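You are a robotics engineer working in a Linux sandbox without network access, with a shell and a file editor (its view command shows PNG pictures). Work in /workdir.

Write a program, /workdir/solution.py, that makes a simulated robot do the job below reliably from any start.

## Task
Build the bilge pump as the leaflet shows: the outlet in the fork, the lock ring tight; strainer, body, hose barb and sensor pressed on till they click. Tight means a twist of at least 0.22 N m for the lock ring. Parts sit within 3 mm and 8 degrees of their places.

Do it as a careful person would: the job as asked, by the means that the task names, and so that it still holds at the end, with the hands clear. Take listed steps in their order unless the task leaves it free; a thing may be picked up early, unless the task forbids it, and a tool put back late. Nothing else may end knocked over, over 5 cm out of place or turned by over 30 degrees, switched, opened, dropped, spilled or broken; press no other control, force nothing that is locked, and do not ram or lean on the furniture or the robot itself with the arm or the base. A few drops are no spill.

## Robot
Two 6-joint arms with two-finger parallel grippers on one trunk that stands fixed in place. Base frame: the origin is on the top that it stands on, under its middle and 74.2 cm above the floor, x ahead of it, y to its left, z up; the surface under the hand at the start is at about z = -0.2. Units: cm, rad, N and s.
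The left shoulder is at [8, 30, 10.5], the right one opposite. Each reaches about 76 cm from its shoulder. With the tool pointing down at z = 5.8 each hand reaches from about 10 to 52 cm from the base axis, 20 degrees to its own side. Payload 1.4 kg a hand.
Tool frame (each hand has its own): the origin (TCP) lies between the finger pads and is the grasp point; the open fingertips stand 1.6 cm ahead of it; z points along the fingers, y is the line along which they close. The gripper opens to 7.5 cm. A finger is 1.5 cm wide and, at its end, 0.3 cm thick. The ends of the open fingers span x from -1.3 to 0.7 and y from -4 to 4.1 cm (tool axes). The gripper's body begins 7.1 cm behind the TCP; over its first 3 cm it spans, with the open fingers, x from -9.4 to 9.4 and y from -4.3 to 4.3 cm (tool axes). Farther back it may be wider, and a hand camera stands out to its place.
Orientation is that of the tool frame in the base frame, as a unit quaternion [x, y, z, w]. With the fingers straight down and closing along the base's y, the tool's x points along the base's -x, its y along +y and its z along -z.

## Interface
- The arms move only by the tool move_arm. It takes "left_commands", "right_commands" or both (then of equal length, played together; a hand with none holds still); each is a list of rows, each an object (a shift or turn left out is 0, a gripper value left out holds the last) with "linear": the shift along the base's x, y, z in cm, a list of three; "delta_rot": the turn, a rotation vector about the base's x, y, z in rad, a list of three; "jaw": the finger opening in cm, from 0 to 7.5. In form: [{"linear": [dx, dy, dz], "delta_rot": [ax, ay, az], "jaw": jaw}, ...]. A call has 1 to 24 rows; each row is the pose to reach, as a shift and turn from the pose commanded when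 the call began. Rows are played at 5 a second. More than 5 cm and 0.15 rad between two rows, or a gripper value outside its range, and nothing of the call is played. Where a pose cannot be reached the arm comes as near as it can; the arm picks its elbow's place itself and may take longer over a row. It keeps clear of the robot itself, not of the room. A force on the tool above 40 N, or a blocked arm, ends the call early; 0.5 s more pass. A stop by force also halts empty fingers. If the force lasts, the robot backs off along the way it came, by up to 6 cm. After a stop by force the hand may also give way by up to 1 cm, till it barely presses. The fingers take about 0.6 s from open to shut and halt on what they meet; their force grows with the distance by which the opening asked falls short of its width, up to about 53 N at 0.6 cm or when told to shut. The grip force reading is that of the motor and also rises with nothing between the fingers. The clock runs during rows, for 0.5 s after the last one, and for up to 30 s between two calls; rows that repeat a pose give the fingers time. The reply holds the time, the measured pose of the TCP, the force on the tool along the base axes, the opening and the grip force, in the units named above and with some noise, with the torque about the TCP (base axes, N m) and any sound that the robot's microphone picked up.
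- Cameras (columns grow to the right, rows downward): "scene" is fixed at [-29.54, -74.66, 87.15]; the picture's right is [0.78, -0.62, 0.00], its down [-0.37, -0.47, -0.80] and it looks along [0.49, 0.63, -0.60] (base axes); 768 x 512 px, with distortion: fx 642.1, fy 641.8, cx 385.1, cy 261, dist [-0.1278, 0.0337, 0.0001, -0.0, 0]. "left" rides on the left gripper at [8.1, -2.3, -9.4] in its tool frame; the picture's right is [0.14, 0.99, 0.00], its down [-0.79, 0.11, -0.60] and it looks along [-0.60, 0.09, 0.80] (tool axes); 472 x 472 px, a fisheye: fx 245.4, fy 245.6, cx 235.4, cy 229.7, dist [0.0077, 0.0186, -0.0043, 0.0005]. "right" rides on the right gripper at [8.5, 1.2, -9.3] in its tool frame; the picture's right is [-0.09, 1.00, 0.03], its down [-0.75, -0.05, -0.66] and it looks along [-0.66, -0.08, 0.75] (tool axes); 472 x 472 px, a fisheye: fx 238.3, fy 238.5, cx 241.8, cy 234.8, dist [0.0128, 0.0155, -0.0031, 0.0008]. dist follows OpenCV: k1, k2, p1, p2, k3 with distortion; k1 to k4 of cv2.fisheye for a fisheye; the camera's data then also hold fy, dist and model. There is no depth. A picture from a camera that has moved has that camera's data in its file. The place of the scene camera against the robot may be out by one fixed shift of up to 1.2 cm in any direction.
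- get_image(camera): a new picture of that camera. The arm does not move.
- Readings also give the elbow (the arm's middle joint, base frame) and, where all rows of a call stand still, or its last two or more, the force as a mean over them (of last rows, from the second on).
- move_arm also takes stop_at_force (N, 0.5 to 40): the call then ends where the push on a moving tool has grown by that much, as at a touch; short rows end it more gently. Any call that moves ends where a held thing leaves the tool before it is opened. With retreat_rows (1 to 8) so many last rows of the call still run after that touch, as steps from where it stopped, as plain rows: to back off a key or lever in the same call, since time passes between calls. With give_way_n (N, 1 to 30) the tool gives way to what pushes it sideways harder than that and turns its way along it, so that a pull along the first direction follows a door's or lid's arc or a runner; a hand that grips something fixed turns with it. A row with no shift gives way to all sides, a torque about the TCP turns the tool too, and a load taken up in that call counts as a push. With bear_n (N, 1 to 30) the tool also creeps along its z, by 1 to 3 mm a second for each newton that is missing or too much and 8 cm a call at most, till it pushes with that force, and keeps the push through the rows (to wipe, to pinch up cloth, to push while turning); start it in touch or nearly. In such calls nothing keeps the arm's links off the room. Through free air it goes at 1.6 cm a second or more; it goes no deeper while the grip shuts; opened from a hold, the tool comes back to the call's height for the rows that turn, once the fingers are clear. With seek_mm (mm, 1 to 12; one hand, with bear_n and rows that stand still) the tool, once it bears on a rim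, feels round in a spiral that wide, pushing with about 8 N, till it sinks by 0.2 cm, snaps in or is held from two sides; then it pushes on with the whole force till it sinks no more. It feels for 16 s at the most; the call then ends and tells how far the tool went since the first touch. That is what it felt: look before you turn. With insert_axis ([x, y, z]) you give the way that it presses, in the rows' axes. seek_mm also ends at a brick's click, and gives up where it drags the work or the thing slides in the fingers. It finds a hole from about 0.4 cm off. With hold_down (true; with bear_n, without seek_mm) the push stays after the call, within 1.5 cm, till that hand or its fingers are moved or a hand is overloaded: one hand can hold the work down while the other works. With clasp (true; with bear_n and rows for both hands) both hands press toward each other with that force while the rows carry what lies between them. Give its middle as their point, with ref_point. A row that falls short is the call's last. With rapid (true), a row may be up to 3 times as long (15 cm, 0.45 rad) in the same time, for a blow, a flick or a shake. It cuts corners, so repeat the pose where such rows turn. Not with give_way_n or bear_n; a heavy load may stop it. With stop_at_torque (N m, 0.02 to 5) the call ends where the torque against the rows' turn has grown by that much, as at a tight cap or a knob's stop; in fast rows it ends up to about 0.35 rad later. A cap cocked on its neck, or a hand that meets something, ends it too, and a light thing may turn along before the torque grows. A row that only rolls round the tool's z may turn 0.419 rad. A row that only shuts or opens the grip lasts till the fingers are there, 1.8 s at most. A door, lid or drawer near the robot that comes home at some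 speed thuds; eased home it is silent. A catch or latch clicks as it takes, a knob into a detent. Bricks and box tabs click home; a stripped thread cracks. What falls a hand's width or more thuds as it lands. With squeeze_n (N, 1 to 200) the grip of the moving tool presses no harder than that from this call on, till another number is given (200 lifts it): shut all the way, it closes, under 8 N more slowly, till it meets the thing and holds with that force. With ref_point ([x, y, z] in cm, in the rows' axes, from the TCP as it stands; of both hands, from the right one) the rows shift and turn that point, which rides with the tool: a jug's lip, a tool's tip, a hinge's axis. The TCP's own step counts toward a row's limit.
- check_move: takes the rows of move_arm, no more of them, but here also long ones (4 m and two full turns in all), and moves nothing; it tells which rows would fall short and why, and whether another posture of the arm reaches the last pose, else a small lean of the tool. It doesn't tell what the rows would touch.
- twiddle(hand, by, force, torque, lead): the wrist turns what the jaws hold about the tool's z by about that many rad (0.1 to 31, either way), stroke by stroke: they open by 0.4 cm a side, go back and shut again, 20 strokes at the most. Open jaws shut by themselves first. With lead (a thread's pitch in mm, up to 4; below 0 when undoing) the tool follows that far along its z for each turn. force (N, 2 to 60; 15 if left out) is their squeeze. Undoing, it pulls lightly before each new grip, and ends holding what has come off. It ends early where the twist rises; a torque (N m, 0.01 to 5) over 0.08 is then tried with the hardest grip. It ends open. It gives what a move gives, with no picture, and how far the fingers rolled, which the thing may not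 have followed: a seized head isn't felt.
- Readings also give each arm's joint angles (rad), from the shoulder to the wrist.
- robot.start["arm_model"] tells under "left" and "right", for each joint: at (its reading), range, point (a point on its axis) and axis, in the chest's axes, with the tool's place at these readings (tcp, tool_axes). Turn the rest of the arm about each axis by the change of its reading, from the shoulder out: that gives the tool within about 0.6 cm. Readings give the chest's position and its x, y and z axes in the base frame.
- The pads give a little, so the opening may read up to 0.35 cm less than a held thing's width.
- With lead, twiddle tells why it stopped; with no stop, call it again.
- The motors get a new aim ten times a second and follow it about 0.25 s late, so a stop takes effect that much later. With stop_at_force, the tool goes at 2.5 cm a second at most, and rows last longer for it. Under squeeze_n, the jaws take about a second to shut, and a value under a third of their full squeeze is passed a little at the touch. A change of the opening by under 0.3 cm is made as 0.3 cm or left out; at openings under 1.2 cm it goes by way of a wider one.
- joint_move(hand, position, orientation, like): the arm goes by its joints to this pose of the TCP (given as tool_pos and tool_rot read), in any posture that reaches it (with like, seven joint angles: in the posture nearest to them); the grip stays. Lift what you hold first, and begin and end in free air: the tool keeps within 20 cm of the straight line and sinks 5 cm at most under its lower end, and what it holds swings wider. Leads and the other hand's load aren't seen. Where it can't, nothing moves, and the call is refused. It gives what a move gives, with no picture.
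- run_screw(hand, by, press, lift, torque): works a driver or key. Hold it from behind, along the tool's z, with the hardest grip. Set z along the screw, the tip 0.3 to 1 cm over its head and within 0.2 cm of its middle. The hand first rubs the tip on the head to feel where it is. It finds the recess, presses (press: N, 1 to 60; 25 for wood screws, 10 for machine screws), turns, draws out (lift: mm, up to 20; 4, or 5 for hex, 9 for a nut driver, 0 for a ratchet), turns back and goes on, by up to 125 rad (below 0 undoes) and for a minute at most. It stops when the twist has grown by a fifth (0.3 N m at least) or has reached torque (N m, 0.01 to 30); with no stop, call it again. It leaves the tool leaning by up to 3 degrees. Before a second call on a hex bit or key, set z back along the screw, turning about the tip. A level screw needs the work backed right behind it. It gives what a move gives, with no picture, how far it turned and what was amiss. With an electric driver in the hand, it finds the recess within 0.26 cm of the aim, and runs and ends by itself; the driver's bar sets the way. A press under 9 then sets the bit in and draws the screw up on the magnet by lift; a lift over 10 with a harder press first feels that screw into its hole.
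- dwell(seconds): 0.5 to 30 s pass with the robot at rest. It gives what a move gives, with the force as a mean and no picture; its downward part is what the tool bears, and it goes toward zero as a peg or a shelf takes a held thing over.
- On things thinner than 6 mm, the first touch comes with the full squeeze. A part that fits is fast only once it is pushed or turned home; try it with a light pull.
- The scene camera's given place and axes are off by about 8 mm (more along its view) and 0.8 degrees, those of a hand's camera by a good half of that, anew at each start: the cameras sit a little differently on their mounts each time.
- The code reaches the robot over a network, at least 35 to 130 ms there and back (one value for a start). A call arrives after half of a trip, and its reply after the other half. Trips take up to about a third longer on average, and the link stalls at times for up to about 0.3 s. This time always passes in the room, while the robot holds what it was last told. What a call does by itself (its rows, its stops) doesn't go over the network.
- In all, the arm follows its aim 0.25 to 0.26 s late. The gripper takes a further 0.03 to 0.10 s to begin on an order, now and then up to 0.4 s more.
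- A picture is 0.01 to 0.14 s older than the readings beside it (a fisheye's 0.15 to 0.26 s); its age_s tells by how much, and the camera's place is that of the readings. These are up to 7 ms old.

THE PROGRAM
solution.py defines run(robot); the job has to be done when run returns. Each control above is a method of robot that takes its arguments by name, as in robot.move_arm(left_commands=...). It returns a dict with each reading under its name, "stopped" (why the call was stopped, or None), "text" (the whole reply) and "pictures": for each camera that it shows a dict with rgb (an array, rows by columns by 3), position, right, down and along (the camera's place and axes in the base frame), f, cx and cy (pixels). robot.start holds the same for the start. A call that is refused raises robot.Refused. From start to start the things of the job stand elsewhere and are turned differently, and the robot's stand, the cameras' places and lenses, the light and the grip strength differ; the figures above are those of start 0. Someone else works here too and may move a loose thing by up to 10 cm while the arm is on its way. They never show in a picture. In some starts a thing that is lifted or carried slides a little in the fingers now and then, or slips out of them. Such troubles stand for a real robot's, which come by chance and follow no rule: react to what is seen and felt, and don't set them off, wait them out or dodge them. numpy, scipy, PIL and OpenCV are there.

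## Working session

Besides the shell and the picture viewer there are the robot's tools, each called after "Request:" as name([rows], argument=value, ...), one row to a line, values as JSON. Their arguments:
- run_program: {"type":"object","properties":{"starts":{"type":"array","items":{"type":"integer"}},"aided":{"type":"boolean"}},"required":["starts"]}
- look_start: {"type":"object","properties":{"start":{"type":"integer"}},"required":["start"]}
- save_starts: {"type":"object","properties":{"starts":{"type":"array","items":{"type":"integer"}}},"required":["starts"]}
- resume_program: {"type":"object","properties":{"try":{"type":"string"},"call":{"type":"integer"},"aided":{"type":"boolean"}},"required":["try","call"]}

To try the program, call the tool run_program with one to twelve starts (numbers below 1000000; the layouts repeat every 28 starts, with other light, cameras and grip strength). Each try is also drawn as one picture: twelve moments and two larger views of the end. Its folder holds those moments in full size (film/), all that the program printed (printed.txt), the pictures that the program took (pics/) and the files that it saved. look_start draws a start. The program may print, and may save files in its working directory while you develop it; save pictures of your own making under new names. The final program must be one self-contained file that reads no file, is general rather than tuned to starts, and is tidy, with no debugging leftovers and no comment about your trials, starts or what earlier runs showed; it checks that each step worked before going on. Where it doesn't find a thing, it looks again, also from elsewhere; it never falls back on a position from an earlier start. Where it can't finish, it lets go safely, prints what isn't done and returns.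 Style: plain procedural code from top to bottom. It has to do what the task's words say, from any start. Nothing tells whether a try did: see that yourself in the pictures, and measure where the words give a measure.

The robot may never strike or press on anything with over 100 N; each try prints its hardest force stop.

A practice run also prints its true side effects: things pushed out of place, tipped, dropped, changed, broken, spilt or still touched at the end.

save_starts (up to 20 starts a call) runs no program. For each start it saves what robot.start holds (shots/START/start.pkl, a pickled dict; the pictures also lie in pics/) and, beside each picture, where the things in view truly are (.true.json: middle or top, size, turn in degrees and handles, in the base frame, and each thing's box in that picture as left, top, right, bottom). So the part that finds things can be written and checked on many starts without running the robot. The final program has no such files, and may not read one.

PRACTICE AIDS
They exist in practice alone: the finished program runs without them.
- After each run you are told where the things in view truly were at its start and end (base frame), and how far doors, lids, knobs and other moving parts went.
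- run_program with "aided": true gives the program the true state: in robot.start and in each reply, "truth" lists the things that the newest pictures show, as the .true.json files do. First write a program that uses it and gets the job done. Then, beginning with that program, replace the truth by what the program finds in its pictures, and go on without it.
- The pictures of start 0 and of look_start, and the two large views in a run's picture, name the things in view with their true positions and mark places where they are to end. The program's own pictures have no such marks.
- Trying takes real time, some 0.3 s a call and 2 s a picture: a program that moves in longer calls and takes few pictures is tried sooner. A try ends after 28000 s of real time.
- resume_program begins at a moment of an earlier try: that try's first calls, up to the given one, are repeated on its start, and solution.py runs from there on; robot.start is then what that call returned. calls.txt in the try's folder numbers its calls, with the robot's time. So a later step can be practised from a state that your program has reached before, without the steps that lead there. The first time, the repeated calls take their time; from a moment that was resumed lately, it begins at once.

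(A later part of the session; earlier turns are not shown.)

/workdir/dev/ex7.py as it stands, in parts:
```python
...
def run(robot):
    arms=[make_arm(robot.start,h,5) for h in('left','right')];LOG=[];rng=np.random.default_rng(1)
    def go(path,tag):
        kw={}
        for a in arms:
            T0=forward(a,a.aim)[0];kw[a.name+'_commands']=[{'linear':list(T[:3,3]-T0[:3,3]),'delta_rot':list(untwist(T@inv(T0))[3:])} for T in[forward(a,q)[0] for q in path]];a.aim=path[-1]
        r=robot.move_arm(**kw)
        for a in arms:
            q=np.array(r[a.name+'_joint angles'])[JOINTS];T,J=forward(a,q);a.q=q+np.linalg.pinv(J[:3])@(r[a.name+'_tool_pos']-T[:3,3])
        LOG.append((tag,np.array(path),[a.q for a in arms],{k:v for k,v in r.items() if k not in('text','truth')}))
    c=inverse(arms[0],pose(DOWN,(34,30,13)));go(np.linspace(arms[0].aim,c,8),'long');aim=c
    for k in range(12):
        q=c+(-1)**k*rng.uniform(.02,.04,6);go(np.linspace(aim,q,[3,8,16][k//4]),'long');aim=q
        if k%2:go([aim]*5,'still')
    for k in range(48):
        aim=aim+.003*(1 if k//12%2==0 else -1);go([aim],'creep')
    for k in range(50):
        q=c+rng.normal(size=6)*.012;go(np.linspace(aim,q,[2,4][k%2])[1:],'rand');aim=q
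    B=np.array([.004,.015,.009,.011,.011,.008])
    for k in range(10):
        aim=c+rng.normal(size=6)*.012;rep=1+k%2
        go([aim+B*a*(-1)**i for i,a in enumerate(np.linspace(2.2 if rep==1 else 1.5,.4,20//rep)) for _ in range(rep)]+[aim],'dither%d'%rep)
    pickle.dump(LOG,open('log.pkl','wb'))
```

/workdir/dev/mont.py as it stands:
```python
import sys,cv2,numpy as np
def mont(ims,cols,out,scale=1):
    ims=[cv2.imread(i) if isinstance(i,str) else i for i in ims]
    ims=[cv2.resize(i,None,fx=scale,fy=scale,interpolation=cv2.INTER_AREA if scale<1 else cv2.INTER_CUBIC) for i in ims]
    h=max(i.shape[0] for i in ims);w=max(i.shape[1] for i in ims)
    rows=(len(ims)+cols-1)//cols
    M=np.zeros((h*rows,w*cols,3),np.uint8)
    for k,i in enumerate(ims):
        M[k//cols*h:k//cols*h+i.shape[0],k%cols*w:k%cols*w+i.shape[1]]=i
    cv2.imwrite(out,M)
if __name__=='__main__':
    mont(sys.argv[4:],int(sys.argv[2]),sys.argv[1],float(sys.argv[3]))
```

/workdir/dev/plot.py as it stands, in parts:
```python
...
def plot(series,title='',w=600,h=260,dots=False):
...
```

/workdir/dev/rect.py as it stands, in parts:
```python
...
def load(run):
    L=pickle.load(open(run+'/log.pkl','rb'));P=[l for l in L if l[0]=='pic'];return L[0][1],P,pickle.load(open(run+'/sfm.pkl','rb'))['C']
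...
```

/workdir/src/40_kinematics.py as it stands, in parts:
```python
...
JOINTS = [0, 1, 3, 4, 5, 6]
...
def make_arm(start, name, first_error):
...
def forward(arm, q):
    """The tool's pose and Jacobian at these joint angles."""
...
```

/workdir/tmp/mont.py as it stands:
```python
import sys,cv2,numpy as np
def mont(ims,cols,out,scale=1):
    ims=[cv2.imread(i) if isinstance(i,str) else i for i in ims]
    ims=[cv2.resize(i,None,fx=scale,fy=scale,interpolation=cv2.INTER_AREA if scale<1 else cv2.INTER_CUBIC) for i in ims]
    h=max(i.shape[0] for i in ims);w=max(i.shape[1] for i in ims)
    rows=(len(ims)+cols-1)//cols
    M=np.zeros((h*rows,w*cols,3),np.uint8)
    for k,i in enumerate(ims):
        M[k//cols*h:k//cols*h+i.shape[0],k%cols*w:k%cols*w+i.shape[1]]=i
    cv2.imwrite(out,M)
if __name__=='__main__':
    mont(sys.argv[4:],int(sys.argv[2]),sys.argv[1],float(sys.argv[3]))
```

Request:
run_program(starts=[3,4], aided=true)

```text
start 3: the program crashed; ended at 132 s after 118 calls; force stops 0; side effects: none; picture: runs/011_start3/film.png
truly, at the start (base frame, cm): impeller middle [43.8, 18.6, 1.0], turned 23.0 degrees; seal ring middle [18.3, 6.0, 0.1], turned -169.0 degrees; motor cartridge middle [22.6, -29.7, 2.9], turned 64.0 degrees; non-return insert middle [45.8, -5.8, 0.9], turned -128.0 degrees; strainer base middle [46.2, 3.9, 1.0], turned -89.0 degrees; pump body middle [35.2, 22.8, 2.7], turned -136.0 degrees; lock ring middle [19.4, 15.8, 0.7], turned -2.0 degrees; hose barb middle [31.2, -16.1, 1.2], turned 2.0 degrees; water level sensor middle [40.8, -20.1, 1.5], turned -63.0 degrees; red plug middle [33.2, -36.9, 0.6], turned -95.0 degrees; red lead middle [23.5, -44.9, 0.1]; red plug middle [34.1, -56.8,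 0.6], turned -120.0 degrees; blue plug middle [27.3, -56.4, 0.5], turned -101.0 degrees; leaflet middle [66.3, -3.4, 12.4], turned -90.0 degrees
truly, at the end (base frame, cm): impeller middle [43.8, 18.6, 1.0], turned 23.0 degrees; seal ring middle [18.3, 6.0, 0.1], turned -169.0 degrees; motor cartridge middle [22.6, -29.7, 2.9], turned 64.0 degrees; non-return insert middle [45.8, -5.8, 0.9], turned -128.0 degrees; strainer base middle [46.2, 3.9, 1.0], turned -89.0 degrees; pump body middle [35.2, 22.8, 2.7], turned -136.0 degrees; lock ring middle [19.4, 15.8, 0.7], turned -2.0 degrees; hose barb middle [31.2, -16.1, 1.2], turned 2.0 degrees; water level sensor middle [40.8, -20.1, 1.5], turned -63.0 degrees; red plug middle [33.2, -36.9, 0.6], turned -95.0 degrees; red lead middle [23.5, -44.9, 0.1]; red plug middle [34.1, -56.8, 0.6], turned -120.0 degrees; blue plug middle [27.3, -56.4, 0.5], turned -101.0 degrees; leaflet middle [66.3, -3.4, 12.4], turned -90.0 degrees
Traceback (most recent call last):
  File "solution.py", line 221, in run
    go([aim+B*a*(-1)**i for i,a in enumerate(np.linspace(2.2 if rep==1 else 1.5,.4,20//rep)) for _ in range(rep)]+[aim],'dither%d'%rep)
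    ~~^^^^^^^^^^^^^^^^^^^^^^^^^^^^^^^^^^^^^^^^^^^^^^^^^^^^^^^^^^^^^^^^^^^^^^^^^^^^^^^^^^^^^^^^^^^^^^^^^^^^^^^^^^^^^^^^^^^^^^^^^^^^^^^^^
  File "solution.py", line 206, in go
    r=robot.move_arm(**kw)
Refused: row 2 steps farther than a row can; nothing moved

start 4: the program crashed; ended at 133 s after 118 calls; force stops 0; side effects: none; picture: runs/011_start4/film.png
truly, at the start (base frame, cm): impeller middle [23.4, 10.0, 1.1], turned -59.0 degrees; seal ring middle [50.2, -3.8, 0.1], turned 0.0 degrees; motor cartridge middle [24.8, -28.3, 2.9], turned 22.0 degrees; non-return insert middle [15.7, -10.8, 1.0], turned -151.0 degrees; strainer base middle [47.3, -14.2, 1.1], turned -97.0 degrees; pump body middle [33.0, -26.5, 2.7], turned -178.0 degrees; lock ring middle [34.6, 7.0, 0.8], turned -106.0 degrees; hose barb middle [47.4, -29.9, 1.2], turned 42.0 degrees; water level sensor middle [20.0, -16.6, 1.5], turned 163.0 degrees; red plug middle [30.3, -48.6, 0.6], turned -106.0 degrees; leaflet middle [66.1, -10.0, 12.1], turned -97.0 degrees; red lead middle [18.6, -52.5, 0.1]; red plug middle [27.4, -61.5, 0.6], turned -102.0 degrees
truly, at the end (base frame, cm): impeller middle [23.4, 10.0, 1.1], turned -59.0 degrees; seal ring middle [50.2, -3.8, 0.1], turned 0.0 degrees; motor cartridge middle [24.8, -28.3, 2.9], turned 22.0 degrees; non-return insert middle [15.7, -10.8, 1.0], turned -151.0 degrees; strainer base middle [47.3, -14.2, 1.1], turned -97.0 degrees; pump body middle [33.0, -26.5, 2.7], turned -178.0 degrees; lock ring middle [34.6, 7.0, 0.8], turned -106.0 degrees; hose barb middle [47.4, -29.9, 1.2], turned 42.0 degrees; water level sensor middle [20.0, -16.6, 1.5], turned 163.0 degrees; red plug middle [30.3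, -48.6, 0.6], turned -106.0 degrees; red lead middle [18.6, -52.5, 0.1]; red plug middle [27.4, -61.5, 0.6], turned -102.0 degrees; leaflet middle [66.1, -10.0, 12.1], turned -97.0 degrees; blue plug middle [25.9, -70.5, 0.6], turned -68.0 degrees
Traceback (most recent call last):
  File "solution.py", line 221, in run
    go([aim+B*a*(-1)**i for i,a in enumerate(np.linspace(2.2 if rep==1 else 1.5,.4,20//rep)) for _ in range(rep)]+[aim],'dither%d'%rep)
    ~~^^^^^^^^^^^^^^^^^^^^^^^^^^^^^^^^^^^^^^^^^^^^^^^^^^^^^^^^^^^^^^^^^^^^^^^^^^^^^^^^^^^^^^^^^^^^^^^^^^^^^^^^^^^^^^^^^^^^^^^^^^^^^^^^^
  File "solution.py", line 206, in go
    r=robot.move_arm(**kw)
Refused: row 2 steps farther than a row can; nothing moved
```

```bash
cd /workdir && cat dev/plot.py | head -4; cat > tmp/a.py <<'E'
exec(open('dev/lib.py').read())
np.set_printoptions(precision=1)
ims=[]
for s in(3,4):
    L=pickle.load(open(f'runs/011_start{s}/log.pkl','rb'))
    for a in(0,1):
        A=np.array([l[1][-1] for l in L])*1000;Q=np.array([l[2][a] for l in L])*1000;tag=np.array([l[0] for l in L]);E=A-Q;D=np.diff(Q,axis=0,prepend=Q[:1])
        i=np.flatnonzero(tag=='long')[1:]
        print(s,a,'long+',E[i[::2]].mean(0),E[i[::2]].std(0),'long-',E[i[1::2]].mean(0),'still',D[tag=='still'].mean(0))
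        for t in('dither1','dither2'):print('    ',t,E[tag==t].mean(0),E[tag==t].std(0))
        for j in range(6):
            im=np.full((240,300,3),255,np.uint8);im[120]=200;im[:,150]=200;im[[60,180]]=230;im[:,[90,210]]=230
            for t,col in(('creep',(0,0,255)),('rand',(255,0,0))):
                for d,e in zip(D[tag==t,j],E[tag==t,j]):cv2.circle(im,(int(150+6*d),int(120-6*e)),2,col,-1)
            ims.append(im)
mont(ims,6,'tmp/m1.png')
E
python3 tmp/a.py
```

```text
import numpy as np,cv2
COL=[(200,0,0),(0,0,220),(0,150,0),(150,0,150),(0,140,200),(0,0,0)]
def plot(series,title='',w=600,h=260,dots=False):
    im=np.full((h,w,3),255,np.uint8);S=[(np.arange(len(s)),np.array(s)) if not isinstance(s,tuple) else s for s in series]Traceback (most recent call last):
  File "/workdir/tmp/a.py", line 5, in <module>
    L=pickle.load(open(f'runs/011_start{s}/log.pkl','rb'))
                  ~~~~^^^^^^^^^^^^^^^^^^^^^^^^^^^^^^^^^^^
FileNotFoundError: [Errno 2] No such file or directory: 'runs/011_start3/log.pkl'
```

View /workdir/tmp/m1.png

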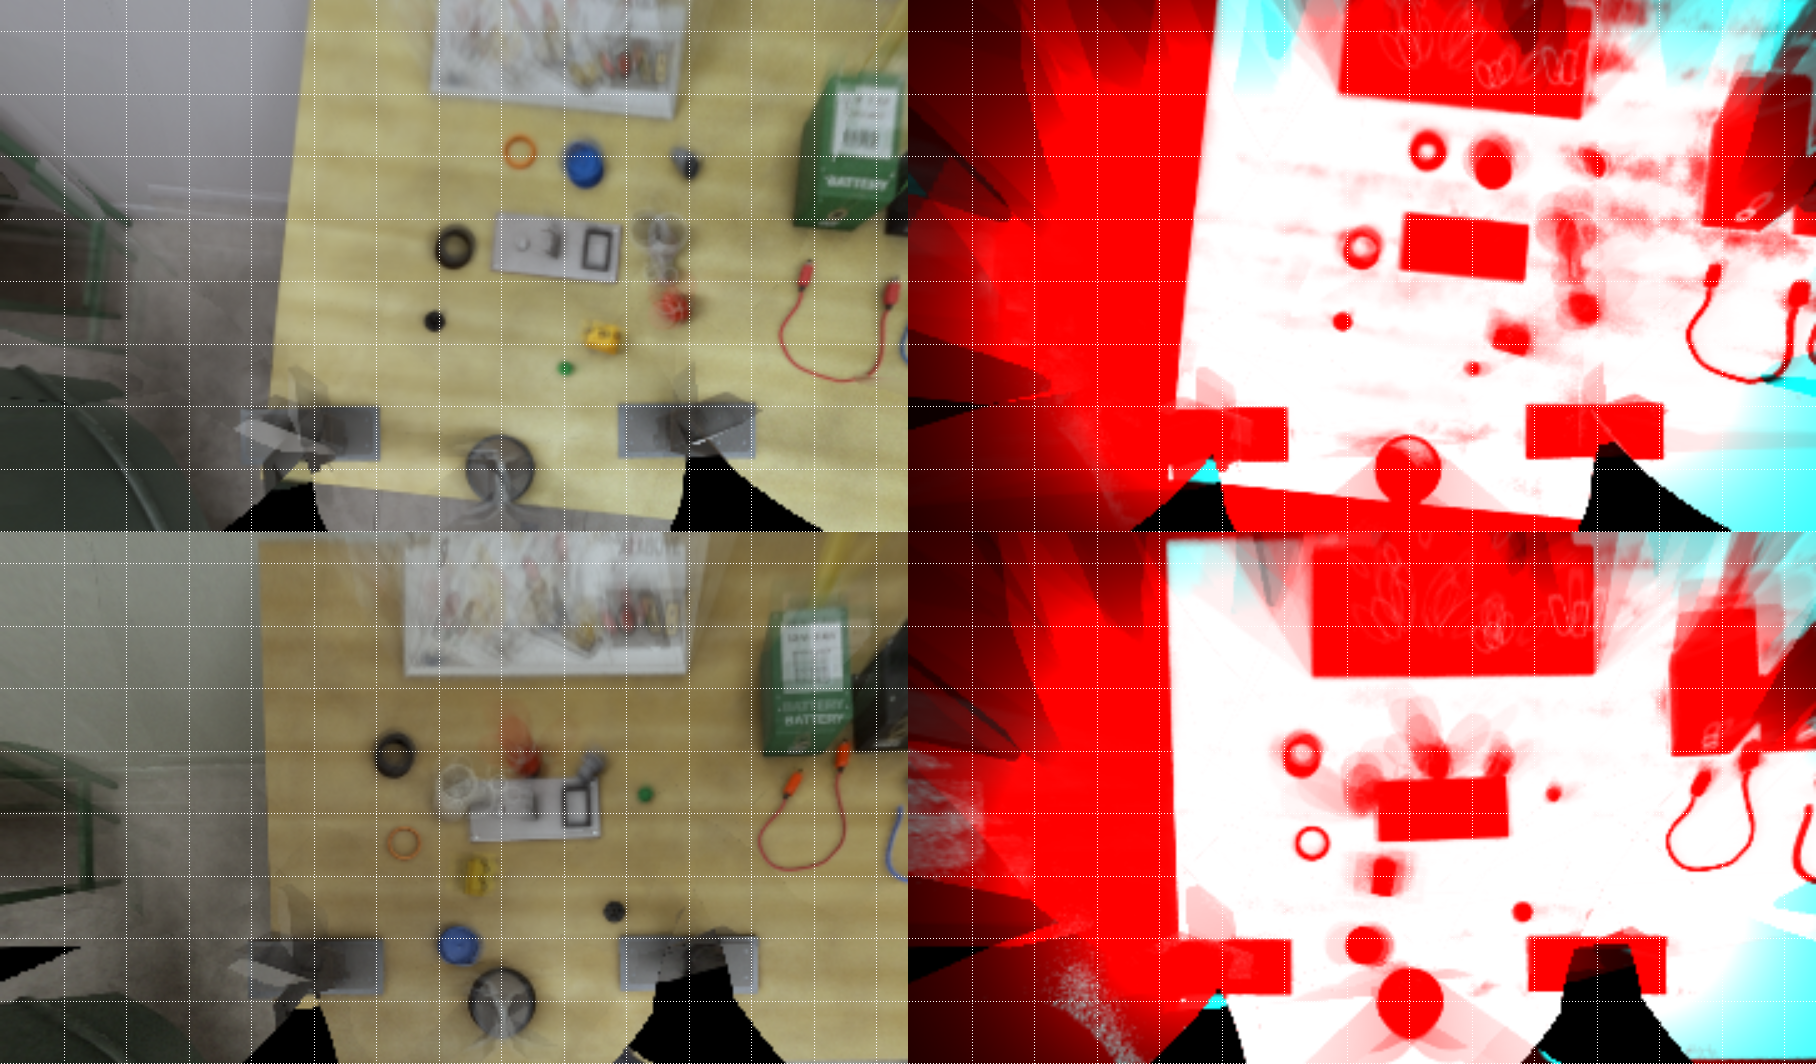

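```bash
cd /workdir && sed -i "s/B=np.array(\[.004,.015,.009,.011,.011,.008\])/pickle.dump(LOG,open('log.pkl','wb'));B=np.array([.004,.015,-.009,-.011,.011,.008])/" dev/ex7.py && cat src/00* src/10* src/40* dev/ex7.py > solution.py; sed -i 's/011_start/012_start/;s/for s in(3,4)/for s in(3,)/' tmp/a.py
```

```text
(no output)
```

Request:
run_program(starts=[3], aided=true)

```text
start 3: the program ran to its end; ended at 180 s after 127 calls; force stops 0; side effects: none; picture: runs/012_start3/film.png
truly, at the start (base frame, cm): impeller middle [43.8, 18.6, 1.0], turned 23.0 degrees; seal ring middle [18.3, 6.0, 0.1], turned -169.0 degrees; motor cartridge middle [22.6, -29.7, 2.9], turned 64.0 degrees; non-return insert middle [45.8, -5.8, 0.9], turned -128.0 degrees; strainer base middle [46.2, 3.9, 1.0], turned -89.0 degrees; pump body middle [35.2, 22.8, 2.7], turned -136.0 degrees; lock ring middle [19.4, 15.8, 0.7], turned -2.0 degrees; hose barb middle [31.2, -16.1, 1.2], turned 2.0 degrees; water level sensor middle [40.8, -20.1, 1.5], turned -63.0 degrees; red plug middle [33.2, -36.9, 0.6], turned -95.0 degrees; red lead middle [23.5, -44.9, 0.1]; red plug middle [34.1, -56.8, 0.6], turned -120.0 degrees; blue plug middle [27.3, -56.4, 0.5], turned -101.0 degrees; leaflet middle [66.3, -3.4, 12.4], turned -90.0 degrees
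truly, at the end (base frame, cm): impeller middle [43.8, 18.6, 1.0], turned 23.0 degrees; seal ring middle [18.3, 6.0, 0.1], turned -169.0 degrees; motor cartridge middle [22.6, -29.7, 2.9], turned 64.0 degrees; non-return insert middle [45.8, -5.8, 0.9], turned -128.0 degrees; strainer base middle [46.2, 3.9, 1.0], turned -89.0 degrees; pump body middle [35.2, 22.8, 2.7], turned -136.0 degrees; lock ring middle [19.4, 15.8, 0.7], turned -2.0 degrees; hose barb middle [31.2, -16.1, 1.2], turned 2.0 degrees; water level sensor middle [40.8, -20.1, 1.5], turned -63.0 degrees; red plug middle [33.2, -36.9, 0.6], turned -95.0 degrees; red lead middle [23.5, -44.9, 0.1]; red plug middle [34.1, -56.8, 0.6], turned -120.0 degrees; blue plug middle [27.3, -56.4, 0.5], turned -101.0 degrees; leaflet middle [66.3, -3.4, 12.4], turned -90.0 degrees
```

```bash
cd /workdir && rm tmp/m1.png; python3 tmp/a.py
```

```text
3 0 long+ [ 5.8  9.3  8.2 12.   9.3  9.1] [2.  1.6 2.3 1.7 1.6 3.5] long- [ -4.8 -16.3  -8.9 -10.5 -11.5  -7.8] still [-0.4  0.2 -0.  -0.  -0.1  0.4]
     dither1 [ 1.6 -3.6 -1.6  1.6 -0.5  0.2] [1.4 1.1 1.6 1.6 1.8 2.1]
     dither2 [ 3.1 -2.5 -0.8 -0.3  1.5  1.5] [1.1 2.  1.1 2.2 1.2 0.7]
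3 1 long+ [ 4.7  9.6  8.   8.8 11.8  7.5] [1.4 1.7 2.2 1.6 1.8 1.9] long- [ -4.2 -14.2 -10.2  -7.9 -10.8  -7.7] still [ 0.1  0.  -0.6  0.   0.4  0. ]
     dither1 [ 0.9 -1.5 -3.8 -0.   0.6  1.2] [1.2 1.  1.1 0.8 0.9 1.9]
     dither2 [ 1.1 -1.8 -2.1  1.1  0.7  1. ] [0.4 1.3 2.3 1.5 2.2 0.6]
```

View /workdir/tmp/m1.png

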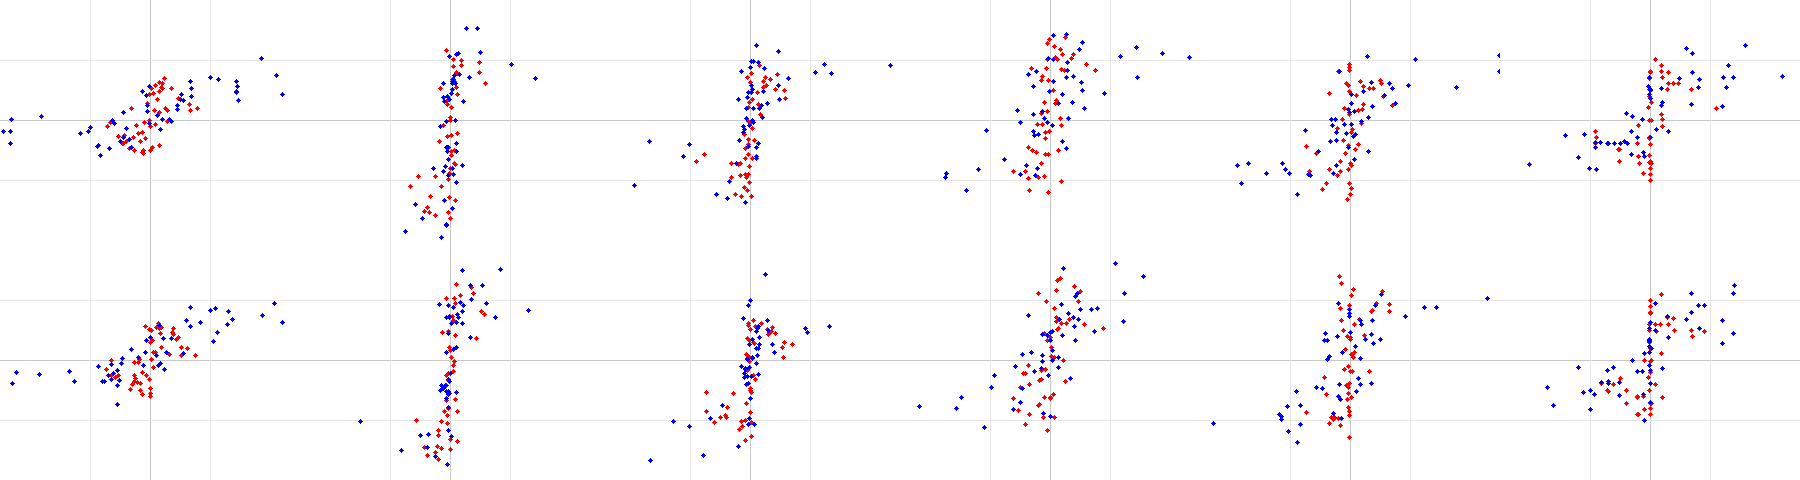

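```bash
cd /workdir && cat > tmp/a.py <<'E'
exec(open('dev/lib.py').read())
from plot import plot
np.set_printoptions(precision=1)
L=pickle.load(open(f'runs/012_start3/log.pkl','rb'));st=pickle.load(open('shots/3/start.pkl','rb'));arm=make_arm(st,'left',5)
A=np.array([l[1][-1] for l in L])*1000;Q=np.array([l[3]['left_joint angles'] for l in L])[:,JOINTS]*1000;tag=np.array([l[0] for l in L])
P=np.array([l[3]['left_tool_pos'] for l in L]);F=np.array([forward(arm,q/1000)[0][:3,3] for q in Q]);print((P-F).mean(0)*10,(P-F).std(0)*10)
print(np.diff(Q,axis=0)[tag[1:]=='still'],np.diff(P,axis=0)[tag[1:]=='still']*10)
C=np.array([forward(arm,q/1000)[0][:3,3] for q in A]);print((P-C)[-10:]*10)
i=tag=='creep'
mont([plot([A[i,j]-A[i,j].mean(),Q[i,j]-A[i,j].mean()],str(j)) for j in range(6)],3,'tmp/m1.png')
E
python3 tmp/a.py
```

```text
[ 0.3  0.1 -0.1] [0.2 0.2 0.2]
[[ 0.  0.  0.  0.  0.  2.]
 [ 0.  0.  1. -2.  0.  0.]
 [ 0.  0.  0.  2.  0.  0.]
 [-2.  0.  0.  0.  0.  0.]
 [-2.  0.  0.  2.  0.  0.]
 [ 0.  0.  0.  0.  0.  0.]] [[-0.2  0.  -0.1]
 [ 0.3  0.   0. ]
 [ 0.   0.   0. ]
 [ 0.   0.1  0. ]
 [-0.1  0.4 -0.1]
 [ 0.1  0.   0. ]]
[[ 0.6  0.6 -1.3]
 [ 1.   0.4 -1.7]
 [-0.3  0.6 -1.9]
 [-1.1  1.2 -0.5]
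 [ 0.5  0.1 -1.5]
 [-0.3  1.  -0.7]
 [-0.1  0.1 -1. ]
 [-0.3  0.6 -0.8]
 [-0.3  1.3 -1.2]
 [-0.3  0.2 -0.3]]
```

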